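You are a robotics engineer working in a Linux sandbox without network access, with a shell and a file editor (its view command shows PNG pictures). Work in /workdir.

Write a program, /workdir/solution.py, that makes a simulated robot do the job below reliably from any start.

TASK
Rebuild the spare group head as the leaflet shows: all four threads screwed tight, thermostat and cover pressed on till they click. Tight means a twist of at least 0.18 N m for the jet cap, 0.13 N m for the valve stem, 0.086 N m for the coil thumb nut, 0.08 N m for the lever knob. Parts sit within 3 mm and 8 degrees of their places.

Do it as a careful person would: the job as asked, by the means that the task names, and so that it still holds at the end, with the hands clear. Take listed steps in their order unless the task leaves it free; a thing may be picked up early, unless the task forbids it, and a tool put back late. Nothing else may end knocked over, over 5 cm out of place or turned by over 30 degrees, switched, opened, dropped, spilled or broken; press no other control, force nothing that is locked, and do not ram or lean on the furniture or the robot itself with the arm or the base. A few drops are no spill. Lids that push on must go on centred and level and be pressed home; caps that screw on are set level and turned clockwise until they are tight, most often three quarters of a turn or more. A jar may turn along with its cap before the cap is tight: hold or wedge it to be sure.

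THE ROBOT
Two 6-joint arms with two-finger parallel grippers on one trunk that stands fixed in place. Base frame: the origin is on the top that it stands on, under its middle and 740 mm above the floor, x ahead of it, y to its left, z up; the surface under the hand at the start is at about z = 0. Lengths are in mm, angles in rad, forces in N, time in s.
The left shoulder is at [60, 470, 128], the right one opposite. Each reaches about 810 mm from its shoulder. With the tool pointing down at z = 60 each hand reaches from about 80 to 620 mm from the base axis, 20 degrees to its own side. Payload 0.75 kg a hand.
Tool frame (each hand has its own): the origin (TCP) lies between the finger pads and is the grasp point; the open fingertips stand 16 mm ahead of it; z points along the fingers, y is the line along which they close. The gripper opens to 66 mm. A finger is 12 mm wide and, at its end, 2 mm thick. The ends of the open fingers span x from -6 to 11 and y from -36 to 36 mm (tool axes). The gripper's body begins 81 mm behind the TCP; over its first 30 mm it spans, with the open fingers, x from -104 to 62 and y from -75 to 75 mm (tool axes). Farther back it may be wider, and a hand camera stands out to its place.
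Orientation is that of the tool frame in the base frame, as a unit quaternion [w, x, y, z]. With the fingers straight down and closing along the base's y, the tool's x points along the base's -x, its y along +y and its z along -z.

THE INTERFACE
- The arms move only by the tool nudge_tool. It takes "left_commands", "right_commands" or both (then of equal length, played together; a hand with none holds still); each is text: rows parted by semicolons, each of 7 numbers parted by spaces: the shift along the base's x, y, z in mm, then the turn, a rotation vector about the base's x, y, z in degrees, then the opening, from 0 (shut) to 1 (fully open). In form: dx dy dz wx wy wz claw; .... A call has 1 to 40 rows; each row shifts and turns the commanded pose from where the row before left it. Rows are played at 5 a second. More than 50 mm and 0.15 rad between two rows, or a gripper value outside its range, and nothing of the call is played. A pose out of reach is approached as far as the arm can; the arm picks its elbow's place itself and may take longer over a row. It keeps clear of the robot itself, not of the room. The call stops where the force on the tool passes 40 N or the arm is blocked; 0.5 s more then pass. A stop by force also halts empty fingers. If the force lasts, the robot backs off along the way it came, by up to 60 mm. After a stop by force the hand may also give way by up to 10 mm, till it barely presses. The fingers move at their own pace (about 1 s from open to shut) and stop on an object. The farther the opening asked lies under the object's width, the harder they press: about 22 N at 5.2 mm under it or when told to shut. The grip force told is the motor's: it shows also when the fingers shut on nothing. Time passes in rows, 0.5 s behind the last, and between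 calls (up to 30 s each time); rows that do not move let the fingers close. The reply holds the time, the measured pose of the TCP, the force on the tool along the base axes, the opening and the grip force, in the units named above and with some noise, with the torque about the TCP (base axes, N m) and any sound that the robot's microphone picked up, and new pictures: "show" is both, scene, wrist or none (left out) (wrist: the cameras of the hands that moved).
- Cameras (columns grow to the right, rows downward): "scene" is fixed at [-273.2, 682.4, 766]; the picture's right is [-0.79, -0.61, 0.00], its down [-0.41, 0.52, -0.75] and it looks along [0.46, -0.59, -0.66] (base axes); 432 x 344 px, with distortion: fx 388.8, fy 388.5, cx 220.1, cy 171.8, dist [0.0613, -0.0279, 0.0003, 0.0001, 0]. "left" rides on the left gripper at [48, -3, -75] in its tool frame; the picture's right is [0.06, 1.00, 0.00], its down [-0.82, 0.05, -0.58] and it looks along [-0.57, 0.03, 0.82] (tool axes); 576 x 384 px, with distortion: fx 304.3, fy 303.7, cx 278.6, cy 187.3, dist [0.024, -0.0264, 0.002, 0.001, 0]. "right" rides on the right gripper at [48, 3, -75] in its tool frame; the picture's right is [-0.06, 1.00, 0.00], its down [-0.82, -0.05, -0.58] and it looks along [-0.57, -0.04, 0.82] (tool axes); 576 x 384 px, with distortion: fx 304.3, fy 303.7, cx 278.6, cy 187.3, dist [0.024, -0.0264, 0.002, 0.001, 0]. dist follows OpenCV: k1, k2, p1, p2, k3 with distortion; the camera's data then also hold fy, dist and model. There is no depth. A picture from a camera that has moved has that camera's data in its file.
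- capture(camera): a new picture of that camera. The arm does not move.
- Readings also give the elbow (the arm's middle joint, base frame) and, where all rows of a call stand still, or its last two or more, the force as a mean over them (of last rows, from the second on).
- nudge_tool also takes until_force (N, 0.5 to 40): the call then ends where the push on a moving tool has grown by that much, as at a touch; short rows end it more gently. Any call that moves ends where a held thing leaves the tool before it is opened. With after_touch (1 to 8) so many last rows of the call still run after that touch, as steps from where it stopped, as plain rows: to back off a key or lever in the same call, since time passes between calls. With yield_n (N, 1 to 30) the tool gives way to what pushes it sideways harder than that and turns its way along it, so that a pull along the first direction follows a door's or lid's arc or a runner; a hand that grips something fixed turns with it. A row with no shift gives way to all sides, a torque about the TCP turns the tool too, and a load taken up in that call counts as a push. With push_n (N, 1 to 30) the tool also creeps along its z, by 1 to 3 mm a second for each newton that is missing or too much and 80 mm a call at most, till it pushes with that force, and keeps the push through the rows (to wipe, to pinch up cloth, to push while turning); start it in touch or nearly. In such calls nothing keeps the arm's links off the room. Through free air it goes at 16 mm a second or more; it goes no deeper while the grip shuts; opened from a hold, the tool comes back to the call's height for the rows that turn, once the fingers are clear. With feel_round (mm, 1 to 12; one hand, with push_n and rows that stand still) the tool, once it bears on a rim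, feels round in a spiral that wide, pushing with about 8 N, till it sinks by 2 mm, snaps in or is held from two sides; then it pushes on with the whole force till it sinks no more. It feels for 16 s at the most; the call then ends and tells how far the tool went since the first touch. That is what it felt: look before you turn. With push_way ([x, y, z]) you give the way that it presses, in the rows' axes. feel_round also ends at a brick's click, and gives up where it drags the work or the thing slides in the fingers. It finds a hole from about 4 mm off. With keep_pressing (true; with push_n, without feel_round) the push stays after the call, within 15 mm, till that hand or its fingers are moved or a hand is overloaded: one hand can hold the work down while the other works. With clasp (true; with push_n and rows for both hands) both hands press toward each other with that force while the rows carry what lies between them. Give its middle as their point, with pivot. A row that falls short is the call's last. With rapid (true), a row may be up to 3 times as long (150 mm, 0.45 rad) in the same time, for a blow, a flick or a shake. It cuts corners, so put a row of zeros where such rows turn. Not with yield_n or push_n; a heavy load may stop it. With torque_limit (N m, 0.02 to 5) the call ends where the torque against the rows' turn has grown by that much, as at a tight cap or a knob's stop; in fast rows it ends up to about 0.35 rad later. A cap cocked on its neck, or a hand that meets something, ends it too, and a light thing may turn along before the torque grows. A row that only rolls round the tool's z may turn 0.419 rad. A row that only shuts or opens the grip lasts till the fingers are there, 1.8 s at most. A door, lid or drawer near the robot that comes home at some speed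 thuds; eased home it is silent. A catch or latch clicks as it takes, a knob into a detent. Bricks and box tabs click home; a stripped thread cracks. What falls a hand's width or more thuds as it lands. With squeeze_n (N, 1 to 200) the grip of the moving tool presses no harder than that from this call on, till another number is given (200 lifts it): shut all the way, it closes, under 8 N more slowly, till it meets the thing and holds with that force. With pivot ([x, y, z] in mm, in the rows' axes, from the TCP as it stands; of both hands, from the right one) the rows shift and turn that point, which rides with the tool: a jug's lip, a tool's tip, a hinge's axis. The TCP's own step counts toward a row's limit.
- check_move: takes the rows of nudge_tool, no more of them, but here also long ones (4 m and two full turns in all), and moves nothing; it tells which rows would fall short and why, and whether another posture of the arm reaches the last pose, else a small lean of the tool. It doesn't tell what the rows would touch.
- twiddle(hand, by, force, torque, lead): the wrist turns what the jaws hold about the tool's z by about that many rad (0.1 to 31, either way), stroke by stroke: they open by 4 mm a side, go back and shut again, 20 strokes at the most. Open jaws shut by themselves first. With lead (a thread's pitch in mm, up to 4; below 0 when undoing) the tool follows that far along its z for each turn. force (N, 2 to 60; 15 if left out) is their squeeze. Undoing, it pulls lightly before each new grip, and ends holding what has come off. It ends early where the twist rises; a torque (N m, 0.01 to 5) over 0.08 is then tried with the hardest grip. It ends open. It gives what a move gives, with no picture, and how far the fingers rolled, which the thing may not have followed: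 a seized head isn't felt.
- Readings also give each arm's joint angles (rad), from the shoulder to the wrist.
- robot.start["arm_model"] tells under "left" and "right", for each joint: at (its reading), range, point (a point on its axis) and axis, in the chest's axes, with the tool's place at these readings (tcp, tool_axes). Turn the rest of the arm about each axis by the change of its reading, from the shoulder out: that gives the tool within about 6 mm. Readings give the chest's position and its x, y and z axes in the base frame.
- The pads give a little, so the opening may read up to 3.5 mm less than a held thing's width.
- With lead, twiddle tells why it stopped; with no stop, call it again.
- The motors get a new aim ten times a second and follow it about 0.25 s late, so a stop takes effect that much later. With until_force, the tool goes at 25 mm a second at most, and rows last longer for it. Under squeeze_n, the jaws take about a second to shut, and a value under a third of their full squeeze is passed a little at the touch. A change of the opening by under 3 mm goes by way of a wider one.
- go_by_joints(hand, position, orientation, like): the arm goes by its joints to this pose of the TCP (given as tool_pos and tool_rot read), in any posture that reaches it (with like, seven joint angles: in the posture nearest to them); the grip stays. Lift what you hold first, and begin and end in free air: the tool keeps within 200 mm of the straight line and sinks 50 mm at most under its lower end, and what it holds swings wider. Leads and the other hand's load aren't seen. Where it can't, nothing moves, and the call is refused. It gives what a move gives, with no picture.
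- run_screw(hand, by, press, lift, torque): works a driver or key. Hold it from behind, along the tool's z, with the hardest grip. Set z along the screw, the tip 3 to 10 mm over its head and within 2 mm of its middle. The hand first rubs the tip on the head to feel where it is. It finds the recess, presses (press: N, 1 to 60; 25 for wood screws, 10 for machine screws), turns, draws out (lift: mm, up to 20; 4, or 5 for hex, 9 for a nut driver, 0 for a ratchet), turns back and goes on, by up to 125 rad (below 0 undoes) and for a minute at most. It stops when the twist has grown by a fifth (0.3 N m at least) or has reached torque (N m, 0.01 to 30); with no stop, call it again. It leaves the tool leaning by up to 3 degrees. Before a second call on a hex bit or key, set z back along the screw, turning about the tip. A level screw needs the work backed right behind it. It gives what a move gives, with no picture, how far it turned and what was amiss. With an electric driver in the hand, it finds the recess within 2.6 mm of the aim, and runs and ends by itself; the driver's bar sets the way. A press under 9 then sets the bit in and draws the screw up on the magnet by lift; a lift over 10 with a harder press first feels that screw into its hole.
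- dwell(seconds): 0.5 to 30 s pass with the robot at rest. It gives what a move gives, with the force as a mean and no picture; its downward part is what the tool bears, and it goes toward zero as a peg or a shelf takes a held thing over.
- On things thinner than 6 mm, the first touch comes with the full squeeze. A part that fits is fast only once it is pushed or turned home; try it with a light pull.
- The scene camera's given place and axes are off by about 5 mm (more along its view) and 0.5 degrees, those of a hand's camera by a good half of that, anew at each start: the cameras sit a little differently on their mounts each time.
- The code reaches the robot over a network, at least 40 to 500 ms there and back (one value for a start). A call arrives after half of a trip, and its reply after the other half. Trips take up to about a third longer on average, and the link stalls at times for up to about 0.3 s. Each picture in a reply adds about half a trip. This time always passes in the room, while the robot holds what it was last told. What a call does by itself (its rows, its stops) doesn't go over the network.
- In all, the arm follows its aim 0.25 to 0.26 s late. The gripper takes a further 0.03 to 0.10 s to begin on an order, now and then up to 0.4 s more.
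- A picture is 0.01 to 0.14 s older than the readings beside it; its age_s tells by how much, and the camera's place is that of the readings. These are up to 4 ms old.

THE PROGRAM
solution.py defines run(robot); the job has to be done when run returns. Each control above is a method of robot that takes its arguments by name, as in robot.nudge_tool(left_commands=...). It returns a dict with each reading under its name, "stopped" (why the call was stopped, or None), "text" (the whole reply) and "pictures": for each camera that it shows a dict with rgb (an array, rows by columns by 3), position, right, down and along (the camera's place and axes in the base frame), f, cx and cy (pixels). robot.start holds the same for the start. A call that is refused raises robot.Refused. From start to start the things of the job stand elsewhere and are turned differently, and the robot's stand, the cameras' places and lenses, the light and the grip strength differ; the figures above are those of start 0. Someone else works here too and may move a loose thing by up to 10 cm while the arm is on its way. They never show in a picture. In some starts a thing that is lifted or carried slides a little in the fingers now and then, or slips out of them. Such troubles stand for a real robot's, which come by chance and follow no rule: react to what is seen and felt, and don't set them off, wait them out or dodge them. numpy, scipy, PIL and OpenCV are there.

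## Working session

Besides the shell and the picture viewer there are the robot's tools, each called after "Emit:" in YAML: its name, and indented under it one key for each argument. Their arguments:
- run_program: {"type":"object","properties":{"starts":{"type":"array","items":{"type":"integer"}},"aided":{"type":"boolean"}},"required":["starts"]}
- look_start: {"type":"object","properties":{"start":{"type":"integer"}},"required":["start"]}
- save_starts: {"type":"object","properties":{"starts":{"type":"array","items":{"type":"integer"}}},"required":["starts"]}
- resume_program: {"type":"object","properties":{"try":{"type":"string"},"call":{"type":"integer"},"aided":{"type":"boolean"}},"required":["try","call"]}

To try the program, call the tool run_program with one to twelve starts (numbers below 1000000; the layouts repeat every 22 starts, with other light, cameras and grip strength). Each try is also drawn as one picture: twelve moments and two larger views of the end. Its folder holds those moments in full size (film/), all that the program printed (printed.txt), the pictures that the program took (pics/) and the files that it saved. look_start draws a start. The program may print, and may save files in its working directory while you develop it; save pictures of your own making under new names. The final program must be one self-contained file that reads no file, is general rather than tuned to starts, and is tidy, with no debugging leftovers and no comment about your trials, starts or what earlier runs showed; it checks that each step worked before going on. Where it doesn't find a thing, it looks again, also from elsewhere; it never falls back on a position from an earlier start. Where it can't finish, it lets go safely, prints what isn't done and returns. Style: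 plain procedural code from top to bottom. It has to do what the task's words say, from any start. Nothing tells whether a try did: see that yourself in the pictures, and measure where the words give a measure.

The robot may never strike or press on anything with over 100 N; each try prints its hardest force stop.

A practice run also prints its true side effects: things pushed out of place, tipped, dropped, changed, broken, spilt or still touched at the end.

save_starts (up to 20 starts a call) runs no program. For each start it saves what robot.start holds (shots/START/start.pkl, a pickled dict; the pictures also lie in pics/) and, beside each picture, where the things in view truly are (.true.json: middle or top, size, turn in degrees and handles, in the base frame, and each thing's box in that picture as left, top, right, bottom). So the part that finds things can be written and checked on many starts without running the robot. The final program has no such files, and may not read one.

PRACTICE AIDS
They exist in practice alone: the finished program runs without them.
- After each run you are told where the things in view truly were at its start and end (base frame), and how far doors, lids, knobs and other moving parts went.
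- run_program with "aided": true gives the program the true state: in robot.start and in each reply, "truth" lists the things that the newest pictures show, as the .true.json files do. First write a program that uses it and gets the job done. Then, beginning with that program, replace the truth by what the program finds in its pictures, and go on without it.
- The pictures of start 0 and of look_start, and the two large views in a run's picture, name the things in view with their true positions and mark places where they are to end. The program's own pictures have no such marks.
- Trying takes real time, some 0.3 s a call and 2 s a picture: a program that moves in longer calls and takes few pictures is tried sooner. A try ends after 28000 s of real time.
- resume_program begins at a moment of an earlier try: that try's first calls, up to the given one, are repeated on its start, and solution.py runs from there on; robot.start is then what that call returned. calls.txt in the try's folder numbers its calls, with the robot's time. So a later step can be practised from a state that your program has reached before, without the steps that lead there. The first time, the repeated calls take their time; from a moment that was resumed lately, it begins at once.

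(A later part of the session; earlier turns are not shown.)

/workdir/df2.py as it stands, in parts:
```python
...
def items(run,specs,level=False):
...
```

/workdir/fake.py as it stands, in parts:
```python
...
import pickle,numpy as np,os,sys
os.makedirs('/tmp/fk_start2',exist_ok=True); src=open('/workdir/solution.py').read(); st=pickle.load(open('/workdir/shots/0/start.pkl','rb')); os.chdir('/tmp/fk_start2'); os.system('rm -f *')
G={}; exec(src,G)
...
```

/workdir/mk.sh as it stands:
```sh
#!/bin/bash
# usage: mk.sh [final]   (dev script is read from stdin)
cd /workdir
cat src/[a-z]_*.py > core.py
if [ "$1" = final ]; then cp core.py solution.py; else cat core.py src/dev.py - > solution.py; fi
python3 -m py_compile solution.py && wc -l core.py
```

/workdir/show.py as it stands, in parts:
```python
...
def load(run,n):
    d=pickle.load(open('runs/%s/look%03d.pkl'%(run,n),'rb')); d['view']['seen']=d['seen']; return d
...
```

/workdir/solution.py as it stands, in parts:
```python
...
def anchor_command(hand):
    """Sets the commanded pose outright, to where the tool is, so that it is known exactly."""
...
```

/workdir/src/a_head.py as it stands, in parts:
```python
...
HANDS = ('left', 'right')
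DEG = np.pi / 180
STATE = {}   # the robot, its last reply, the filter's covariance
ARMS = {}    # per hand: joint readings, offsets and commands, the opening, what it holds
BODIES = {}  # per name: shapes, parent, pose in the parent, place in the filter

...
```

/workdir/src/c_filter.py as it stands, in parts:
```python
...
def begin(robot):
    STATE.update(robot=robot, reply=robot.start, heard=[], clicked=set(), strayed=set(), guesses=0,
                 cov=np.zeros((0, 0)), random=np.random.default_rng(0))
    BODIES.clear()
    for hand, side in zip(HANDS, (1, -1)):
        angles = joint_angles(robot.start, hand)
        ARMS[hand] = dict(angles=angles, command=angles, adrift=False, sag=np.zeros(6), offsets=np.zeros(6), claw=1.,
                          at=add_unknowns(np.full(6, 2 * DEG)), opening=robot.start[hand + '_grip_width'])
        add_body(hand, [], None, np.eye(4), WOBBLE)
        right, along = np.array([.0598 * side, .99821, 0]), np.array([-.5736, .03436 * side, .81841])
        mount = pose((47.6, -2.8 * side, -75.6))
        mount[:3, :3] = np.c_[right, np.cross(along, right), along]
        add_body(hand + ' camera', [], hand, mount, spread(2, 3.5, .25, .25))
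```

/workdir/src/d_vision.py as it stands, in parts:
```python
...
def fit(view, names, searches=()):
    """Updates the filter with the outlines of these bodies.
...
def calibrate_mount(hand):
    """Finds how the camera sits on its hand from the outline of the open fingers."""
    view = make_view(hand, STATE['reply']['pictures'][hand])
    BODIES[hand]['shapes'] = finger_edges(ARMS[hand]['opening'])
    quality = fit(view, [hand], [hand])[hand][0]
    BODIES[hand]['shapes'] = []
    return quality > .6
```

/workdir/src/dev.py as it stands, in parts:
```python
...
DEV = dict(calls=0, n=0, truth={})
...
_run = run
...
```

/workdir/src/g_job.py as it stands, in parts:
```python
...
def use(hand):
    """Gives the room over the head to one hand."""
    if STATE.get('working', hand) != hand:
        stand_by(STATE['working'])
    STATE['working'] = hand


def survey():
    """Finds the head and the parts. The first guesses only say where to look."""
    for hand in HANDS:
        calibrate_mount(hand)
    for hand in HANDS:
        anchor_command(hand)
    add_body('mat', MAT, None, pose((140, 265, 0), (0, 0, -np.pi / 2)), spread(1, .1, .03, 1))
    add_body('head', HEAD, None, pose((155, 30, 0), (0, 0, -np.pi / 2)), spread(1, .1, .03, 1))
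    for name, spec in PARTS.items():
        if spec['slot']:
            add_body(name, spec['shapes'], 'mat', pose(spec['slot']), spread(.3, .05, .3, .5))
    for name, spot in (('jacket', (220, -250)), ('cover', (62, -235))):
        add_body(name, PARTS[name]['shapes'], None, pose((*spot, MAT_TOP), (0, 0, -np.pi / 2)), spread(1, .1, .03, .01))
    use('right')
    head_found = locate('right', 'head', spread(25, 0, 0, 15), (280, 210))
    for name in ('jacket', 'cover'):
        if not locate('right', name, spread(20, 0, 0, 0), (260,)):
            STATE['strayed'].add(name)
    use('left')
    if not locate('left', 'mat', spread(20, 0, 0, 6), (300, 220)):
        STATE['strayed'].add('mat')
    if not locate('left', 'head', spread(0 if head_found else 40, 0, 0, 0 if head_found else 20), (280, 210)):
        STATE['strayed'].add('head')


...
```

```bash
cd /workdir; cat src/d_vision.py; ./mk.sh final; python3 - <<'E'
import ast,re,collections
s=open('/workdir/solution.py').read(); t=ast.parse(s)
names=[n.name for n in t.body if isinstance(n,(ast.FunctionDef,ast.ClassDef))]+[x.id for n in t.body if isinstance(n,ast.Assign) for g in n.targets for x in ast.walk(g) if isinstance(x,ast.Name)]+[a.asname or a.name for n in t.body if isinstance(n,(ast.Import,ast.ImportFrom)) for a in n.names]
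used=collections.Counter(x.id for x in ast.walk(t) if isinstance(x,ast.Name) and isinstance(x.ctx,ast.Load))
print('unused',[n for n in names if not used[n]], 'dups',[n for n,c in collections.Counter(names).items() if c>1])
for f in ast.walk(t):
    if isinstance(f,ast.FunctionDef):
        st={x.id for x in ast.walk(f) if isinstance(x,ast.Name) and isinstance(x.ctx,ast.Store)}|{a.arg for a in f.args.args}
        ld={x.id for x in ast.walk(f) if isinstance(x,ast.Name) and isinstance(x.ctx,ast.Load)}
        if st-ld-{'_'}: print(f.name,st-ld-{'_'})
print(max(map(len,s.split('\n'))), re.findall(r'\n{4,}.{0,30}',s), repr(s[-30:]))
print(re.findall(r'[^\n]\n{1,2}# -----.*',s))
E
```

```text
# ---------------------------------------------------------------- seeing

DIRECTIONS = 8      # edge directions told apart in a search
CHANCE = .3         # an edge found this well speaks neither for nor against a thing
OPPONENT = np.array([(.33, .5, .3), (.4, -.5, .3), (.27, 0, -.6)], np.float32)  # brightness and two colour contrasts


def make_view(hand, picture):
    image = cv2.GaussianBlur(picture['rgb'].astype(np.float32) @ OPPONENT, (0, 0), .6)
    hands = {side: finger_solids(ARMS[side]['opening']) + [GRIPPER] * (side != hand) for side in HANDS}
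    return dict(picture, hand=hand, camera=hand + ' camera', hands=hands, image=image, maps={},
                slopes=(cv2.Scharr(image, -1, 1, 0) / 32, cv2.Scharr(image, -1, 0, 1) / 32))


def pixels(view, points):
    """Where points in the camera's frame show in the picture."""
    depth = points[..., 2].clip(1)
    x, y = points[..., 0] / depth, points[..., 1] / depth
    k1, k2, p1, p2 = (float(k) for k in view['dist'][:4])
    square = np.minimum(x * x + y * y, 2)
    scale = 1 + square * (k1 + k2 * square)
    return np.stack([view['f'] * (x * scale + 2 * p1 * x * y + p2 * (square + 2 * x * x)) + view['cx'],
                     view['fy'] * (y * scale + 2 * p2 * x * y + p1 * (square + 2 * y * y)) + view['cy']], -1)


def in_picture(view, spots, margin):
    return ((spots > margin) & (spots < np.array(view['rgb'].shape[1::-1]) - 1 - margin)).all(-1)


def visible_edges(view, names, spacing=3.):
    """The outline points of these bodies that the camera should see, as arrays over the points."""
    camera = where(view['camera'])
    eye, to_camera = camera[:3, 3], inv(camera)
    rows = [np.zeros((0, 9))]
    for index, name in enumerate(names):
        frame = where(name)
        step = spacing * max(90, norm(frame[:3, 3] - eye)) / view['f']
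        for shape in BODIES[name]['shapes']:
            found = outline(shape, place(inv(frame), eye), step)
            rows.append(np.c_[place(frame, found[:, :3]), found[:, 3:6] @ frame[:3, :3].T, found[:, 6],
                              np.tile([index, len(rows)], (len(found), 1))])
    rows = np.vstack(rows)
    inside = place(to_camera, rows[:, :3])
    rows = rows[(inside[:, 2] > 30) & in_picture(view, pixels(view, inside), 4)]
    for name in [name for name, body in BODIES.items() if body['shapes'] or name in HANDS]:
        to_body = inv(where(name))
        for shape in BODIES[name]['shapes'] or view['hands'][name]:
            rows = rows[~hides(shape, place(to_body, eye), place(to_body, rows[:, :3]))]
    points = rows[:, :3]
    spots = pixels(view, place(to_camera, points))
    rates = np.stack([pixels(view, place(to_camera, points + step)) - spots for step in .01 * np.eye(3)], -1) / .01
    along = np.einsum('nij,nj->ni', rates, rows[:, 3:6])
    normals = np.c_[-along[:, 1], along[:, 0]] / (norm(along, axis=1)[:, None] + 1e-9)
    return dict(points=points, spots=spots, normals=normals, rates=rates, weight=rows[:, 6],
                body=rows[:, 7].astype(int), shape=rows[:, 8].astype(int))


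def edges_across(view, spots, normals, reach):
    """The edges of the picture along each normal: their distances, and their strengths from 0 to 1."""
    distance = np.arange(-reach - .5, reach + .6, .5)
    path = spots[:, None] + distance[:, None] * normals[:, None]
    nx, ny = normals[:, None, :1], normals[:, None, 1:]
    beside = np.concatenate([-ny, nx], -1)
    dx, dy = (sum(cv2.remap(slope, (path + k * beside).astype(np.float32), None, cv2.INTER_CUBIC,
                            borderMode=cv2.BORDER_REPLICATE) for k in (-1, 0, 1)) / 3 for slope in view['slopes'])
    across, along = norm(dx * nx + dy * ny, axis=2), norm(dy * nx - dx * ny, axis=2)
    before, here, after = across[:, :-2], across[:, 1:-1], across[:, 2:]
    peak = (here > before) & (here >= after)
    power = (here - 1.5 * along[:, 1:-1]).clip(0) ** 2
    return (distance[1:-1] + peak * .25 * (after - before) / np.maximum(2 * here - before - after, 1e-6),
            peak * power / (power + 9))


def edge_maps(view, blur):
    """Per direction, how strongly each pixel lies on an edge of that direction rather than in clutter."""
    maps = view['maps']
    if not maps:
        dx, dy = view['slopes']
        xx, xy, yy = (np.einsum('ijk,ijk->ij', a, b) for a, b in ((dx, dx), (dx, dy), (dy, dy)))
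        across = [np.sqrt(abs(float(np.cos(a)) ** 2 * xx + float(np.sin(2 * a)) * xy + float(np.sin(a)) ** 2 * yy))
                  for a in np.arange(DIRECTIONS) * np.pi / DIRECTIONS]
        power = (np.array(across) - 2 * np.roll(across, DIRECTIONS // 2, axis=0)).clip(0) ** 2
        strength = power / (power + 12)
        maps[0] = strength - strength.mean(0)
    if blur not in maps:
        maps[blur] = np.array([cv2.GaussianBlur(layer, (0, 0), blur) for layer in maps[0]]) * np.hypot(1, blur / 1.5)
    return maps[blur]


def search(view, name, members):
    """The correction under which a body's outline, and that of its members, best lies on edges of the picture.

    Poses are drawn from what the filter allows; the best are kept and varied on ever sharper edges."""
    random, rows, frame = STATE['random'], relative(name, view['camera']), where(name)
    cov = rows @ STATE['cov'] @ rows.T + 1e-12 * np.eye(6)
    seen = visible_edges(view, members)
    if len(seen['weight']) < 8:
        return np.zeros(len(STATE['cov']))
    picks = random.permutation(len(seen['weight']))[:250]
    points, weight = place(inv(frame), seen['points'][picks]), seen['weight'][picks]
    rates = seen['rates'][picks] @ frame[:3, :3]
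    rates = np.concatenate([rates, np.cross(points[:, None], rates)], -1).reshape(-1, 6)
    sight = rates.T @ rates / len(points)
    sizes = np.sqrt(np.linalg.eigvals(cov @ sight).real.clip(0))
    if sizes.max() < 2:
        return np.zeros(len(STATE['cov']))
    normals = seen['normals'][picks]
    direction = np.arctan2(normals[:, 1], normals[:, 0])
    to_camera = inv(where(view['camera'])) @ frame
    blurs = [blur for blur in (6, 6, 3, 3) if blur < sizes.max()] + [1.5, 1.5]
    count = int(np.clip(40 * np.prod(np.maximum(1, sizes / blurs[0])), 300, 8000))
    poses = 1.3 * random.standard_normal((count, 6)) @ np.linalg.cholesky(cov).T
    for blur in blurs:
        turns = to_camera[:3, :3] @ Rotation.from_rotvec(poses[:, 3:]).as_matrix()
        moved = (points @ turns.transpose(0, 2, 1) + place(to_camera, poses[:, :3])[:, None]).astype(np.float32)
        spots = pixels(view, moved)
        inside = in_picture(view, spots, 0)
        spots = np.where(inside[..., None], spots + .5, 0).astype(int)
        turned = direction + (poses[:, 3:] @ to_camera[2, :3])[:, None]
        layer = np.rint(turned * DIRECTIONS / np.pi).astype(int) % DIRECTIONS
        score = (edge_maps(view, blur)[layer, spots[..., 1], spots[..., 0]] * inside) @ weight / weight.sum()
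        best = poses[np.argsort(.003 * ((poses @ inv(cov)) * poses).sum(1) - score)[:40]]
        jitter = np.linalg.cholesky(inv(4 * inv(cov) + 6 * sight / blur ** 2))
        poses = np.r_[best, np.repeat(best, 10, axis=0) + random.standard_normal((400, 6)) @ jitter.T]
    return STATE['cov'] @ rows.T @ inv(cov) @ best[0]


def fit(view, names, searches=()):
    """Updates the filter with the outlines of these bodies.

    Returns for each how well its edges were found (0 to 1) and how many points of it were in view."""
    cov, total = STATE['cov'], np.zeros(len(STATE['cov']))
    for name in searches:
        change = search(view, name, [n for n in names if name in (n, BODIES[n]['parent'])])
        correct(change)
        total += change
    for widths in ((3, 2.5, 2, 1.5), (1.5, 1.2, 1, 1)):
        seen = visible_edges(view, names)
        if not len(seen['weight']):
            return {name: (0., 0) for name in names}
        distance, strength = edges_across(view, seen['spots'], seen['normals'], int(2.5 * widths[0] + 1))
        push = np.einsum('ni,nij->nj', seen['normals'], seen['rates'])
        push = np.c_[push, np.cross(seen['points'], push)]
        rates, camera = np.zeros((len(push), len(cov))), dependence(view['camera'])
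        for index in np.unique(seen['body']):
            own = seen['body'] == index
            rates[own] = push[own] @ (dependence(names[index]) - camera)
        shared = .015 * np.bincount(seen['shape'])[seen['shape']]   # the points of one shape err together
        change = np.zeros(len(cov))
        for width in widths:
            belief = strength * np.exp(-.5 * ((distance - (rates @ change)[:, None]) / width) ** 2)
            support = belief.sum(1)
            weight = seen['weight'] * support / (support + .25) / ((.5 * width) ** 2 + shared)
            shrink = np.eye(len(cov)) + cov @ (rates.T * weight) @ rates
            wanted = (belief * distance).sum(1) / (support + 1e-9)
            change = np.linalg.solve(shrink, cov @ (rates.T @ (weight * wanted)) - total)
        correct(change)
        total += change
        if abs(rates @ change).max() < .3:
            break
    cov = np.linalg.solve(shrink, cov)
    STATE['cov'] = (cov + cov.T) / 2
    view['seen'] = dict(seen, found=belief.max(1), spots=seen['spots'] + seen['normals'] * (rates @ change)[:, None])
    amount = np.bincount(seen['body'], seen['weight'], len(names))
    found = np.bincount(seen['body'], seen['weight'] * belief.max(1), len(names))
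    return {name: (found[i] / (amount[i] + 1e-9), amount[i]) for i, name in enumerate(names)}


def checked_edges(view, names):
    """The visible edges of these bodies, each point with its weight times how much better than chance it shows."""
    seen = visible_edges(view, names)
    seen['gain'] = seen['weight']
    if len(seen['weight']):
        distance, strength = edges_across(view, seen['spots'], seen['normals'], 3)
        seen['gain'] = seen['weight'] * ((strength * np.exp(-.5 * distance ** 2)).max(1) - CHANCE)
    return seen


def by_direction(normals):
    """Shares of each edge point in four directions, so that a lone straight edge cannot pass for an outline."""
    return (normals @ np.array([(1, .707, 0, -.707), (0, .707, 1, .707)])) ** 2


def showing(view, name):
    """How well a part shows where it is believed to be, above chance, and how many points of it are in view.
    Edges that it shares with other things count for nothing; edges that it should hide count against it."""
    own, shapes, to_part = checked_edges(view, [name]), BODIES[name]['shapes'], inv(where(name))
    BODIES[name]['shapes'] = []
    rest = checked_edges(view, [other for other, body in BODIES.items() if body['shapes']])
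    BODIES[name]['shapes'] = shapes
    apart = own['spots'][:, None] - rest['spots']
    shared = ((norm(apart, axis=2) < 2.5) & (abs((apart * rest['normals']).sum(2)) < 1.2)
              & (abs(own['normals'] @ rest['normals'].T) > .92))
    eye, points = place(to_part, where(view['camera'])[:3, 3]), place(to_part, rest['points'])
    hidden = np.any([hides(shape, eye, points) for shape in shapes], axis=0) & ~shared.any(0)
    shares, amount = by_direction(own['normals']), own['weight'].sum()
    weakest = min((own['gain'] * ~shared.any(1)) @ shares / (own['weight'] @ shares + 2))
    return weakest - max(0, rest['gain'] @ hidden) / (amount + 4), amount


def calibrate_mount(hand):
    """Finds how the camera sits on its hand from the outline of the open fingers."""
    view = make_view(hand, STATE['reply']['pictures'][hand])
    BODIES[hand]['shapes'] = finger_edges(ARMS[hand]['opening'])
    quality = fit(view, [hand], [hand])[hand][0]
    BODIES[hand]['shapes'] = []
    return quality > .6
1768 core.py
unused [] dups []
120 [] "nd is not clear: {reason}.')\n\n"
[']\n\n# ---------------------------------------------------------------- the robot', '6\n# ---------------------------------------------------------------- moving']
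```

```bash
cd /workdir; python3 - <<'E'
import glob,re
def sub(f,a,b):
    s=open(f).read(); assert s.count(a)==1,(f,a,s.count(a)); open(f,'w').write(s.replace(a,b))
sub('src/d_vision.py','''    quality = fit(view, [hand], [hand])[hand][0]
    BODIES[hand]['shapes'] = []
    return quality > .6
''','''    fit(view, [hand], [hand])
    BODIES[hand]['shapes'] = []
''')
sub('src/b_things.py',''']

# ---------------------------------------------------------------- the robot''',''']


# ---------------------------------------------------------------- the robot''')
sub('src/c_filter.py','''    STATE.update(robot=robot, reply=robot.start, heard=[], clicked=set(), strayed=set(), guesses=0,
                 cov''','''    STATE.update(robot=robot, reply=robot.start, working='right', heard=[], clicked=set(), strayed=set(), guesses=0,
                 cov''')
sub('src/a_head.py','''STATE = {}   # the robot, its last reply, the filter's covariance
ARMS = {}    # per hand: joint readings, offsets and commands, the opening, what it holds
''','''STATE = {}   # the robot, its last reply, the filter's covariance, the working hand, what was heard or has strayed
ARMS = {}    # per hand: joint readings, offsets and commands, the opening
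''')
g='src/g_job.py'
sub(g,"if STATE.get('working', hand) != hand:","if STATE['working'] != hand:")
sub(g,'''        calibrate_mount(hand)
    for hand in HANDS:
        anchor_command(hand)
''','''        calibrate_mount(hand)
''')
sub(g,'''    use('right')
    head_found''','''    for hand in HANDS:
        anchor_command(hand)
    head_found''')
files=sorted(glob.glob('src/[a-g]_*.py'))
for f in files:
    s=open(f).read().strip('\n')+'\n'
    open(f,'w').write(s+('\n\n' if f!=files[-1] else ''))
E
./mk.sh <<'E'
def script(robot): _run(robot)
E
export OPENBLAS_NUM_THREADS=1; timeout 250 python3 fake.py 2>&1 | tail -2 | cut -c1-100; ./mk.sh final; grep -c "DEV\|pickle\|open(" solution.py; grep -n -B3 "^# ------" solution.py | grep -c "^[0-9]*-$"; tail -3 solution.py; rm -rf src_030; cp -r src src_030; cp solution.py final_030.py
```

```text
1768 core.py
Stopped: the jet cap binds on its thread. Not done: jet cap, plunger, spring, valve stem, first heat
1768 core.py
0
20
        stand_by(STATE['working'])
    except (Trouble, robot.Refused) as reason:
        print(f'The {STATE["working"]} hand is not clear: {reason}.')
```

Emit:
run_program:
  starts: [138,139,140,141,142,143,144,145,20,21,42,43]

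```text
start 138: the program ran to its end; ended at 1062 s after 640 calls; force stops 0; side effects: none; picture: runs/030_start138/film.png
truly, at the start (base frame, mm): spare group head middle [137.0, 42.0, 50.0], turned -94.0 degrees; red seal middle [12.0, 239.0, 17.0], turned -90.0 degrees; red seal middle [12.0, 187.0, 17.0], turned -90.0 degrees; brass jet middle [12.0, 291.0, 19.0], turned -90.0 degrees; mesh strainer middle [12.0, 343.0, 16.0], turned -90.0 degrees; valve plunger middle [68.0, 291.0, 25.0], turned -90.0 degrees; valve spring middle [68.0, 239.0, 15.0], turned -90.0 degrees; heater cartridge middle [124.0, 343.0, 27.0], turned -90.0 degrees; heater cartridge middle [124.0, 291.0, 27.0], turned -90.0 degrees; temperature probe middle [124.0, 239.0, 28.0], turned -90.0 degrees; solenoid coil middle [190.0, 333.0, 24.0], turned -90.0 degrees; thick washer middle [190.0, 270.0, 17.0], turned -90.0 degrees; chrome jacket middle [209.0, -246.0, 48.0], turned -90.0 degrees; jet cap middle [68.0, 343.0, 23.0], turned -90.0 degrees; valve stem middle [68.0, 187.0, 38.0], turned -90.0 degrees; safety thermostat middle [124.0, 187.0, 18.0], turned -90.0 degrees
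truly, at the end (base frame, mm): spare group head middle [137.0, 42.0, 50.0], turned -94.0 degrees; chrome jacket middle [139.0, 60.0, 90.0], turned -95.0 degrees; group cover middle [138.0, 61.0, 135.0], turned -96.0 degrees; lever knob middle [131.0, -41.0, 107.0], turned -108.0 degrees; group head parts board middle [139.0, 272.0, 11.0], turned -91.0 degrees; group head fittings board middle [129.0, -246.0, 4.0], turned -90.0 degrees; group head leaflet middle [425.0, -14.0, 133.0], turned -87.0 degrees; green t-shirt middle [253.0, 633.0, 44.0]
coil: the coil is not where it was
The group head is rebuilt.

start 139: the program ran to its end; ended at 992 s after 611 calls; force stops 0; side effects: none; picture: runs/030_start139/film.png
truly, at the start (base frame, mm): spare group head middle [173.0, 14.0, 50.0], turned -85.0 degrees; red seal middle [12.0, 239.0, 17.0], turned -90.0 degrees; red seal middle [12.0, 187.0, 17.0], turned -90.0 degrees; brass jet middle [12.0, 291.0, 19.0], turned -90.0 degrees; mesh strainer middle [12.0, 343.0, 16.0], turned -90.0 degrees; valve plunger middle [68.0, 291.0, 25.0], turned -90.0 degrees; valve spring middle [68.0, 239.0, 15.0], turned -90.0 degrees; heater cartridge middle [124.0, 343.0, 27.0], turned -90.0 degrees; heater cartridge middle [124.0, 291.0, 27.0], turned -90.0 degrees; temperature probe middle [124.0, 239.0, 28.0], turned -90.0 degrees; solenoid coil middle [190.0, 333.0, 24.0], turned -90.0 degrees; thick washer middle [190.0, 270.0, 17.0], turned -90.0 degrees; chrome jacket middle [215.0, -270.0, 48.0], turned -99.0 degrees; jet cap middle [68.0, 343.0, 23.0], turned -90.0 degrees; valve stem middle [68.0, 187.0, 38.0], turned -90.0 degrees; safety thermostat middle [124.0, 187.0, 18.0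], turned -90.0 degrees
truly, at the end (base frame, mm): spare group head middle [173.0, 14.0, 50.0], turned -85.0 degrees; chrome jacket middle [172.0, 34.0, 90.0], turned -98.0 degrees; group cover middle [171.0, 33.0, 135.0], turned -93.0 degrees; lever knob middle [179.0, -68.0, 107.0], turned -101.0 degrees; group head fittings board middle [136.0, -257.0, 4.0], turned -99.0 degrees; group head parts board middle [138.0, 274.0, 11.0], turned -91.0 degrees; green t-shirt middle [253.0, 633.0, 44.0]; group head leaflet middle [444.0, 2.0, 133.0], turned -87.0 degrees
The group head is rebuilt.

start 140: the program ran to its end; ended at 922 s after 586 calls; force stops 0; side effects: none; picture: runs/030_start140/film.png
truly, at the start (base frame, mm): spare group head middle [169.0, -17.0, 50.0], turned -92.0 degrees; red seal middle [12.0, 239.0, 17.0], turned -90.0 degrees; red seal middle [12.0, 187.0, 17.0], turned -90.0 degrees; brass jet middle [12.0, 291.0, 19.0], turned -90.0 degrees; mesh strainer middle [12.0, 343.0, 16.0], turned -90.0 degrees; valve plunger middle [68.0, 291.0, 25.0], turned -90.0 degrees; valve spring middle [68.0, 239.0, 15.0], turned -90.0 degrees; heater cartridge middle [124.0, 343.0, 27.0], turned -90.0 degrees; heater cartridge middle [124.0, 291.0, 27.0], turned -90.0 degrees; temperature probe middle [124.0, 239.0, 28.0], turned -90.0 degrees; solenoid coil middle [190.0, 333.0, 24.0], turned -90.0 degrees; thick washer middle [190.0, 270.0, 17.0], turned -90.0 degrees; chrome jacket middle [223.0, -241.0, 48.0], turned -89.0 degrees; jet cap middle [68.0, 343.0, 23.0], turned -90.0 degrees; valve stem middle [68.0, 187.0, 38.0], turned -90.0 degrees; safety thermostat middle [124.0, 187.0, 18.0], turned -90.0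 degrees
truly, at the end (base frame, mm): spare group head middle [169.0, -17.0, 50.0], turned -92.0 degrees; chrome jacket middle [170.0, 2.0, 90.0], turned -94.0 degrees; group cover middle [170.0, 2.0, 135.0], turned -90.0 degrees; lever knob middle [166.0, -100.0, 107.0], turned 177.0 degrees; group head fittings board middle [143.0, -243.0, 4.0], turned -89.0 degrees; group head parts board middle [140.0, 267.0, 11.0], turned -90.0 degrees; group head leaflet middle [434.0, -44.0, 133.0], turned -86.0 degrees; green t-shirt middle [253.0, 633.0, 44.0]
The group head is rebuilt.

start 141: the program ran to its end; ended at 969 s after 640 calls; force stops 0; side effects: none; picture: runs/030_start141/film.png
truly, at the start (base frame, mm): spare group head middle [170.0, 7.0, 50.0], turned -63.0 degrees; red seal middle [12.0, 239.0, 17.0], turned -90.0 degrees; red seal middle [12.0, 187.0, 17.0], turned -90.0 degrees; mesh strainer middle [12.0, 343.0, 16.0], turned -90.0 degrees; heater cartridge middle [124.0, 343.0, 27.0], turned -90.0 degrees; heater cartridge middle [124.0, 291.0, 27.0], turned -90.0 degrees; solenoid coil middle [190.0, 333.0, 24.0], turned -90.0 degrees; thick washer middle [190.0, 270.0, 17.0], turned -90.0 degrees; chrome jacket middle [225.0, -265.0, 48.0], turned -95.0 degrees; jet cap middle [68.0, 343.0, 23.0], turned -90.0 degrees; valve stem middle [68.0, 187.0, 38.0], turned -90.0 degrees; safety thermostat middle [124.0, 187.0, 18.0], turned -90.0 degrees; coil thumb nut middle [190.0, 210.0, 14.0], turned -90.0 degrees; group cover middle [70.0, -236.0, 25.0], turned -95.0 degrees; lever knob middle [260.0, 210.0, 27.0], turned -90.0 degrees; green t-shirt middle [253.0, 633.0, 44.0]
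truly, at the end (base frame, mm): spare group head middle [170.0, 7.0, 50.0], turned -63.0 degrees; chrome jacket middle [162.0, 24.0, 90.0], turned -71.0 degrees; group cover middle [161.0, 24.0, 135.0], turned -68.0 degrees; lever knob middle [208.0, -67.0, 107.0], turned -148.0 degrees; group head parts board middle [139.0, 273.0, 11.0], turned -91.0 degrees; group head fittings board middle [146.0, -257.0, 4.0], turned -95.0 degrees; group head leaflet middle [440.0, 42.0, 133.0], turned -88.0 degrees; green t-shirt middle [253.0, 633.0, 44.0]
The group head is rebuilt.

start 142: the program ran to its end; ended at 1106 s after 613 calls; force stops 0; side effects: none; picture: runs/030_start142/film.png
truly, at the start (base frame, mm): spare group head middle [153.0, -15.0, 50.0], turned -91.0 degrees; red seal middle [12.0, 239.0, 17.0], turned -90.0 degrees; red seal middle [12.0, 187.0, 17.0], turned -90.0 degrees; brass jet middle [12.0, 291.0, 19.0], turned -90.0 degrees; mesh strainer middle [12.0, 343.0, 16.0], turned -90.0 degrees; valve plunger middle [68.0, 291.0, 25.0], turned -90.0 degrees; valve spring middle [68.0, 239.0, 15.0], turned -90.0 degrees; heater cartridge middle [124.0, 343.0, 27.0], turned -90.0 degrees; heater cartridge middle [124.0, 291.0, 27.0], turned -90.0 degrees; temperature probe middle [124.0, 239.0, 28.0], turned -90.0 degrees; solenoid coil middle [190.0, 333.0, 24.0], turned -90.0 degrees; thick washer middle [190.0, 270.0, 17.0], turned -90.0 degrees; chrome jacket middle [223.0, -248.0, 48.0], turned -93.0 degrees; jet cap middle [68.0, 343.0, 23.0], turned -90.0 degrees; valve stem middle [68.0, 187.0, 38.0], turned -90.0 degrees; safety thermostat middle [124.0, 187.0, 18.0], turned -90.0 degrees
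truly, at the end (base frame, mm): spare group head middle [153.0, -15.0, 50.0], turned -91.0 degrees; chrome jacket middle [153.0, 4.0, 90.0], turned -98.0 degrees; group cover middle [153.0, 4.0, 135.0], turned -94.0 degrees; lever knob middle [152.0, -98.0, 107.0], turned 164.0 degrees; group head parts board middle [137.0, 275.0, 11.0], turned -91.0 degrees; group head fittings board middle [143.0, -244.0, 4.0], turned -93.0 degrees; group head leaflet middle [426.0, -45.0, 133.0], turned -90.0 degrees; green t-shirt middle [253.0, 633.0, 44.0]
valve seal: it slipped out of the fingers
spring: the spring does not show in its place
The group head is rebuilt.

start 143: the program ran to its end; ended at 1214 s after 665 calls; force stops 0; side effects: none; picture: runs/030_start143/film.png
truly, at the start (base frame, mm): spare group head middle [149.0, 33.0, 50.0], turned -100.0 degrees; red seal middle [10.0, 235.0, 17.0], turned -90.0 degrees; red seal middle [11.0, 183.0, 17.0], turned -90.0 degrees; brass jet middle [10.0, 287.0, 19.0], turned -90.0 degrees; mesh strainer middle [9.0, 339.0, 16.0], turned -90.0 degrees; valve plunger middle [66.0, 288.0, 25.0], turned -90.0 degrees; valve spring middle [66.0, 236.0, 15.0], turned -90.0 degrees; heater cartridge middle [121.0, 340.0, 27.0], turned -90.0 degrees; heater cartridge middle [122.0, 288.0, 27.0], turned -90.0 degrees; temperature probe middle [122.0, 236.0, 28.0], turned -90.0 degrees; solenoid coil middle [187.0, 331.0, 24.0], turned -90.0 degrees; thick washer middle [188.0, 268.0, 17.0], turned -90.0 degrees; chrome jacket middle [213.0, -249.0, 48.0], turned -93.0 degrees; jet cap middle [65.0, 340.0, 23.0], turned -90.0 degrees; valve stem middle [67.0, 184.0, 38.0], turned -90.0 degrees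; safety thermostat middle [123.0, 184.0, 18.0], turned -90.0 degrees
truly, at the end (base frame, mm): spare group head middle [149.0, 33.0, 50.0], turned -100.0 degrees; chrome jacket middle [152.0, 52.0, 90.0], turned -105.0 degrees; group cover middle [152.0, 51.0, 135.0], turned -104.0 degrees; lever knob middle [134.0, -49.0, 107.0], turned -115.0 degrees; group head parts board middle [137.0, 266.0, 11.0], turned -90.0 degrees; group head fittings board middle [133.0, -245.0, 4.0], turned -93.0 degrees; green t-shirt middle [253.0, 633.0, 44.0]; group head leaflet middle [437.0, 3.0, 133.0], turned -84.0 degrees
The group head is rebuilt.

start 144: the program ran to its end; ended at 1544 s after 853 calls; force stops 0; side effects: none; picture: runs/030_start144/film.png
truly, at the start (base frame, mm): spare group head middle [165.0, 27.0, 50.0], turned -102.0 degrees; red seal middle [12.0, 239.0, 17.0], turned -90.0 degrees; red seal middle [12.0, 187.0, 17.0], turned -90.0 degrees; brass jet middle [12.0, 291.0, 19.0], turned -90.0 degrees; mesh strainer middle [12.0, 343.0, 16.0], turned -90.0 degrees; valve plunger middle [68.0, 291.0, 25.0], turned -90.0 degrees; valve spring middle [68.0, 239.0, 15.0], turned -90.0 degrees; heater cartridge middle [124.0, 343.0, 27.0], turned -90.0 degrees; heater cartridge middle [124.0, 291.0, 27.0], turned -90.0 degrees; temperature probe middle [124.0, 239.0, 28.0], turned -90.0 degrees; solenoid coil middle [190.0, 333.0, 24.0], turned -90.0 degrees; thick washer middle [190.0, 270.0, 17.0], turned -90.0 degrees; chrome jacket middle [221.0, -249.0, 48.0], turned -94.0 degrees; jet cap middle [68.0, 343.0, 23.0], turned -90.0 degrees; valve stem middle [68.0, 187.0, 38.0], turned -90.0 degrees; safety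 thermostat middle [124.0, 187.0, 18.0], turned -90.0 degrees
truly, at the end (base frame, mm): spare group head middle [165.0, 27.0, 50.0], turned -102.0 degrees; chrome jacket middle [169.0, 47.0, 90.0], turned -108.0 degrees; group cover middle [169.0, 46.0, 135.0], turned -106.0 degrees; lever knob middle [148.0, -54.0, 107.0], turned -96.0 degrees; group head parts board middle [136.0, 276.0, 11.0], turned -91.0 degrees; group head fittings board middle [141.0, -244.0, 4.0], turned -94.0 degrees; group head leaflet middle [444.0, 37.0, 133.0], turned -87.0 degrees; green t-shirt middle [253.0, 633.0, 44.0]
plunger: it slipped out of the fingers
second heater: it slipped out of the fingers
second heater: the second heater does not show in its place
The group head is rebuilt.

start 145: the program ran to its end; ended at 966 s after 647 calls; force stops 0; side effects: none; picture: runs/030_start145/film.png
truly, at the start (base frame, mm): spare group head middle [157.0, -18.0, 50.0], turned -96.0 degrees; red seal middle [14.0, 235.0, 17.0], turned -89.0 degrees; red seal middle [16.0, 183.0, 17.0], turned -89.0 degrees; brass jet middle [13.0, 287.0, 19.0], turned -89.0 degrees; mesh strainer middle [12.0, 339.0, 16.0], turned -89.0 degrees; valve plunger middle [69.0, 288.0, 25.0], turned -89.0 degrees; valve spring middle [70.0, 236.0, 15.0], turned -89.0 degrees; heater cartridge middle [124.0, 341.0, 27.0], turned -89.0 degrees; heater cartridge middle [125.0, 289.0, 27.0], turned -89.0 degrees; temperature probe middle [126.0, 237.0, 28.0], turned -89.0 degrees; solenoid coil middle [191.0, 333.0, 24.0], turned -89.0 degrees; thick washer middle [192.0, 270.0, 17.0], turned -89.0 degrees; chrome jacket middle [220.0, -245.0, 48.0], turned -90.0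 degrees; jet cap middle [68.0, 340.0, 23.0], turned -89.0 degrees; valve stem middle [72.0, 184.0, 38.0], turned -89.0 degrees; safety thermostat middle [128.0, 185.0, 18.0], turned -89.0 degrees
truly, at the end (base frame, mm): spare group head middle [157.0, -18.0, 50.0], turned -96.0 degrees; chrome jacket middle [159.0, 1.0, 90.0], turned -101.0 degrees; group cover middle [159.0, 1.0, 135.0], turned -96.0 degrees; lever knob middle [149.0, -101.0, 107.0], turned -113.0 degrees; group head parts board middle [141.0, 267.0, 11.0], turned -89.0 degrees; group head fittings board middle [140.0, -245.0, 4.0], turned -90.0 degrees; group head leaflet middle [437.0, 41.0, 133.0], turned -87.0 degrees; green t-shirt middle [253.0, 633.0, 44.0]
The group head is rebuilt.

start 20: the program ran to its end; ended at 1044 s after 652 calls; force stops 0; side effects: none; picture: runs/030_start20/film.png
truly, at the start (base frame, mm): spare group head middle [168.0, 20.0, 50.0], turned -85.0 degrees; red seal middle [12.0, 239.0, 17.0], turned -90.0 degrees; red seal middle [12.0, 187.0, 17.0], turned -90.0 degrees; brass jet middle [12.0, 291.0, 19.0], turned -90.0 degrees; mesh strainer middle [12.0, 343.0, 16.0], turned -90.0 degrees; valve plunger middle [68.0, 291.0, 25.0], turned -90.0 degrees; valve spring middle [68.0, 239.0, 15.0], turned -90.0 degrees; heater cartridge middle [124.0, 343.0, 27.0], turned -90.0 degrees; heater cartridge middle [124.0, 291.0, 27.0], turned -90.0 degrees; temperature probe middle [124.0, 239.0, 28.0], turned -90.0 degrees; solenoid coil middle [190.0, 333.0, 24.0], turned -90.0 degrees; thick washer middle [190.0, 270.0, 17.0], turned -90.0 degrees; chrome jacket middle [215.0, -247.0, 48.0], turned -91.0 degrees; jet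 cap middle [68.0, 343.0, 23.0], turned -90.0 degrees; valve stem middle [68.0, 187.0, 38.0], turned -90.0 degrees; safety thermostat middle [124.0, 187.0, 18.0], turned -90.0 degrees
truly, at the end (base frame, mm): spare group head middle [168.0, 20.0, 50.0], turned -85.0 degrees; chrome jacket middle [167.0, 39.0, 90.0], turned -86.0 degrees; group cover middle [167.0, 38.0, 135.0], turned -88.0 degrees; lever knob middle [176.0, -63.0, 107.0], turned -81.0 degrees; group head fittings board middle [135.0, -246.0, 4.0], turned -91.0 degrees; group head parts board middle [139.0, 270.0, 11.0], turned -91.0 degrees; group head leaflet middle [448.0, 21.0, 133.0], turned -95.0 degrees; green t-shirt middle [253.0, 633.0, 44.0]
thumb nut: it slipped out of the fingers
cover: it slipped out of the fingers
The group head is rebuilt.

start 21: the program ran to its end; ended at 1112 s after 601 calls; force stops 0; side effects: none; picture: runs/030_start21/film.png
truly, at the start (base frame, mm): spare group head middle [154.0, 4.0, 50.0], turned -89.0 degrees; red seal middle [12.0, 239.0, 17.0], turned -90.0 degrees; red seal middle [12.0, 187.0, 17.0], turned -90.0 degrees; brass jet middle [12.0, 291.0, 19.0], turned -90.0 degrees; mesh strainer middle [12.0, 343.0, 16.0], turned -90.0 degrees; valve plunger middle [68.0, 291.0, 25.0], turned -90.0 degrees; valve spring middle [68.0, 239.0, 15.0], turned -90.0 degrees; heater cartridge middle [124.0, 343.0, 27.0], turned -90.0 degrees; heater cartridge middle [124.0, 291.0, 27.0], turned -90.0 degrees; temperature probe middle [124.0, 239.0, 28.0], turned -90.0 degrees; solenoid coil middle [190.0, 333.0, 24.0], turned -90.0 degrees; thick washer middle [190.0, 270.0, 17.0], turned -90.0 degrees; chrome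 jacket middle [220.0, -245.0, 48.0], turned -90.0 degrees; jet cap middle [68.0, 343.0, 23.0], turned -90.0 degrees; valve stem middle [68.0, 187.0, 38.0], turned -90.0 degrees; safety thermostat middle [124.0, 187.0, 18.0], turned -90.0 degrees
truly, at the end (base frame, mm): spare group head middle [154.0, 4.0, 50.0], turned -89.0 degrees; chrome jacket middle [154.0, 23.0, 90.0], turned -89.0 degrees; group cover middle [154.0, 23.0, 135.0], turned -87.0 degrees; lever knob middle [156.0, -79.0, 107.0], turned -83.0 degrees; group head fittings board middle [140.0, -245.0, 4.0], turned -90.0 degrees; group head parts board middle [139.0, 269.0, 11.0], turned -90.0 degrees; group head leaflet middle [437.0, 12.0, 133.0], turned -93.0 degrees; green t-shirt middle [253.0, 633.0, 44.0]
strainer: the strainer is not where it was
The group head is rebuilt.

start 42: the program ran to its end; ended at 1208 s after 699 calls; force stops 0; side effects: none; picture: runs/030_start42/film.png
truly, at the start (base frame, mm): spare group head middle [168.0, 20.0, 50.0], turned -85.0 degrees; red seal middle [12.0, 239.0, 17.0], turned -90.0 degrees; red seal middle [12.0, 187.0, 17.0], turned -90.0 degrees; mesh strainer middle [12.0, 343.0, 16.0], turned -90.0 degrees; heater cartridge middle [124.0, 343.0, 27.0], turned -90.0 degrees; heater cartridge middle [124.0, 291.0, 27.0], turned -90.0 degrees; solenoid coil middle [190.0, 333.0, 24.0], turned -90.0 degrees; thick washer middle [190.0, 270.0, 17.0], turned -90.0 degrees; chrome jacket middle [215.0, -247.0, 48.0], turned -91.0 degrees; jet cap middle [68.0, 343.0, 23.0], turned -90.0 degrees; valve stem middle [68.0, 187.0, 38.0], turned -90.0 degrees; safety thermostat middle [124.0, 187.0, 18.0], turned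 -90.0 degrees; coil thumb nut middle [190.0, 210.0, 14.0], turned -90.0 degrees; group cover middle [58.0, -231.0, 25.0], turned -91.0 degrees; lever knob middle [260.0, 210.0, 27.0], turned -90.0 degrees; green t-shirt middle [253.0, 633.0, 44.0]
truly, at the end (base frame, mm): spare group head middle [168.0, 20.0, 50.0], turned -85.0 degrees; chrome jacket middle [167.0, 38.0, 90.0], turned -84.0 degrees; group cover middle [167.0, 39.0, 135.0], turned -86.0 degrees; lever knob middle [176.0, -63.0, 107.0], turned -99.0 degrees; group head parts board middle [139.0, 269.0, 11.0], turned -90.0 degrees; group head fittings board middle [135.0, -246.0, 4.0], turned -91.0 degrees; group head leaflet middle [448.0, 21.0, 133.0], turned -95.0 degrees; green t-shirt middle [253.0, 633.0, 44.0]
jacket: the jacket does not go home
The group head is rebuilt.

start 43: the program ran to its end; ended at 960 s after 650 calls; force stops 0; side effects: none; picture: runs/030_start43/film.png
truly, at the start (base frame, mm): spare group head middle [154.0, 4.0, 50.0], turned -89.0 degrees; red seal middle [12.0, 239.0, 17.0], turned -90.0 degrees; red seal middle [12.0, 187.0, 17.0], turned -90.0 degrees; mesh strainer middle [12.0, 343.0, 16.0], turned -90.0 degrees; valve plunger middle [68.0, 291.0, 25.0], turned -90.0 degrees; heater cartridge middle [124.0, 343.0, 27.0], turned -90.0 degrees; heater cartridge middle [124.0, 291.0, 27.0], turned -90.0 degrees; temperature probe middle [124.0, 239.0, 28.0], turned -90.0 degrees; solenoid coil middle [190.0, 333.0, 24.0], turned -90.0 degrees; thick washer middle [190.0, 270.0, 17.0], turned -90.0 degrees; chrome jacket middle [220.0, -245.0, 48.0], turned -90.0 degrees; jet cap middle [68.0, 343.0, 23.0], turned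 -90.0 degrees; valve stem middle [68.0, 187.0, 38.0], turned -90.0 degrees; safety thermostat middle [124.0, 187.0, 18.0], turned -90.0 degrees; coil thumb nut middle [190.0, 210.0, 14.0], turned -90.0 degrees; group cover middle [62.0, -231.0, 25.0], turned -90.0 degrees
truly, at the end (base frame, mm): spare group head middle [154.0, 4.0, 50.0], turned -89.0 degrees; chrome jacket middle [154.0, 23.0, 90.0], turned -90.0 degrees; group cover middle [154.0, 23.0, 135.0], turned -88.0 degrees; lever knob middle [156.0, -79.0, 107.0], turned -98.0 degrees; group head parts board middle [139.0, 268.0, 11.0], turned -90.0 degrees; group head fittings board middle [140.0, -245.0, 4.0], turned -90.0 degrees; group head leaflet middle [437.0, 12.0, 133.0], turned -93.0 degrees; green t-shirt middle [253.0, 633.0, 44.0]
The group head is rebuilt.
```

```bash
cd /workdir; ls runs/030_start142; ls runs/030_start142/pics | wc -l; ls runs/030_start142/pics | head -12; sed -n 1,30p runs/030_start142/calls.txt | cut -c1-200; cat runs/030_start142/pics/$(ls runs/030_start142/pics | grep json | sed -n 10p) | head -c 700
```

```text
calls.txt
film
film.png
pics
printed.txt
solution.py
218
000_left.json
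000_left.png
000_right.json
000_right.png
000_scene.json
000_scene.png
004_right.json
004_right.png
007_right.json
007_right.png
009_right.json
009_right.png
1 1.1 s go_by_joints
2 2.0 s go_by_joints
3 2.2 s check_move
4 7.2 s nudge_tool
5 7.9 s check_move
6 9.9 s nudge_tool
7 10.3 s check_move
8 13.3 s nudge_tool
9 13.8 s check_move
10 16.3 s nudge_tool
11 19.3 s nudge_tool
12 19.5 s check_move
13 24.6 s nudge_tool
14 25.2 s check_move
15 27.2 s nudge_tool
16 27.7 s check_move
17 30.6 s nudge_tool
18 31.2 s check_move
19 33.1 s nudge_tool
20 33.9 s check_move
21 37.8 s nudge_tool
22 39.5 s nudge_tool
23 40.9 s nudge_tool
24 42.2 s nudge_tool
25 43.3 s nudge_tool
26 44.4 s nudge_tool
27 45.7 s nudge_tool
28 47.1 s nudge_tool
29 51.6 s nudge_tool
30 53.5 s nudge_tool
{"position": [208.0, 104.1, 287.6], "right": [0.8389, -0.5442, 0.0028], "down": [-0.4389, -0.6735, 0.5948], "along": [-0.3218, -0.5003, -0.8038], "f": 304.3, "cx": 278.6, "cy": 187.3, "fy": 303.7, "dist": [0.024, -0.0264, 0.002, 0.001, 0], "model": "radial", "age_s": 0.046}
```

```bash
cd /workdir; cat > stages.py <<'E'
"""stages.py RUN start... : pictures taken after chosen parts were left in the head -> v/a.png"""
import sys,glob,json,numpy as np,cv2
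run,starts=sys.argv[1],sys.argv[2:]
rows=[]
for s in starts:
    P=[]
    for f in sorted(glob.glob('runs/%s_start%s/pics/*_left.json'%(run,s)),key=lambda f:int(f.split('/')[-1].split('_')[0])):
        j=json.load(open(f)); p,a,d=(np.array(j[k]) for k in('position','along','down'))
        P.append((f,j,p+95*(a*.985-d*.1)))      # about the fingertips
    near=[abs(t[1]-20)<75 and t[2]<185 and t[2]>60 for _,_,t in P]
    picks=[P[i] for i in range(len(P)-1) if near[i] and near[i-1] and near[i-2] and P[i+1][2][1]>130 ]
    print(s,len(picks),[int(f.split('/')[-1].split('_')[0]) for f,_,_ in picks])
    row=[]
    for k in (2,3,6,13,14):
        f=picks[min(k,len(picks)-1)][0]; im=cv2.imread(f[:-4]+'png')[20:300,140:440].copy()
        cv2.putText(im,'%s %s'%(s,f.split('/')[-1][:-10]),(3,270),0,.55,(0,255,255),2); row.append(im)
    rows.append(np.hstack(row))
cv2.imwrite('v/a.png',np.vstack(rows))
E
python3 stages.py 030 138 139 140 141 142 143 144 145 20 21 42 43
```

```text
138 15 [48, 68, 91, 127, 197, 217, 235, 309, 350, 368, 387, 408, 447, 464, 554]
139 15 [46, 67, 86, 120, 194, 214, 230, 309, 338, 356, 390, 407, 426, 445, 525]
140 15 [49, 69, 92, 112, 175, 195, 214, 287, 308, 331, 348, 369, 388, 407, 511]
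141 15 [58, 78, 102, 121, 207, 226, 245, 311, 348, 370, 389, 405, 422, 466, 560]
142 15 [57, 113, 135, 155, 222, 245, 285, 344, 364, 389, 406, 424, 443, 462, 542]
143 15 [105, 125, 162, 185, 253, 276, 294, 357, 378, 417, 435, 453, 477, 495, 579]
144 15 [46, 82, 120, 138, 222, 324, 350, 408, 456, 613, 632, 658, 679, 700, 784]
145 15 [50, 74, 102, 121, 203, 221, 242, 304, 321, 344, 386, 408, 430, 458, 549]
20 15 [47, 67, 90, 123, 196, 215, 234, 307, 340, 358, 376, 396, 418, 446, 558]
21 15 [49, 74, 101, 147, 221, 247, 267, 328, 354, 369, 390, 405, 421, 438, 522]
42 15 [44, 70, 102, 122, 205, 226, 264, 332, 350, 370, 387, 411, 428, 446, 527]
43 15 [49, 71, 112, 133, 214, 236, 254, 328, 351, 372, 423, 441, 462, 480, 562]
```

```bash
cd /workdir; python3 stages.py 030 142 144 20 42 >/dev/null; cp v/a.png v/st1.png; python3 stages.py 030 138 139 140 141 >/dev/null; cp v/a.png v/st2.png; python3 stages.py 030 143 145 21 43 >/dev/null; cp v/a.png v/st3.png
```

```text
(no output)
```

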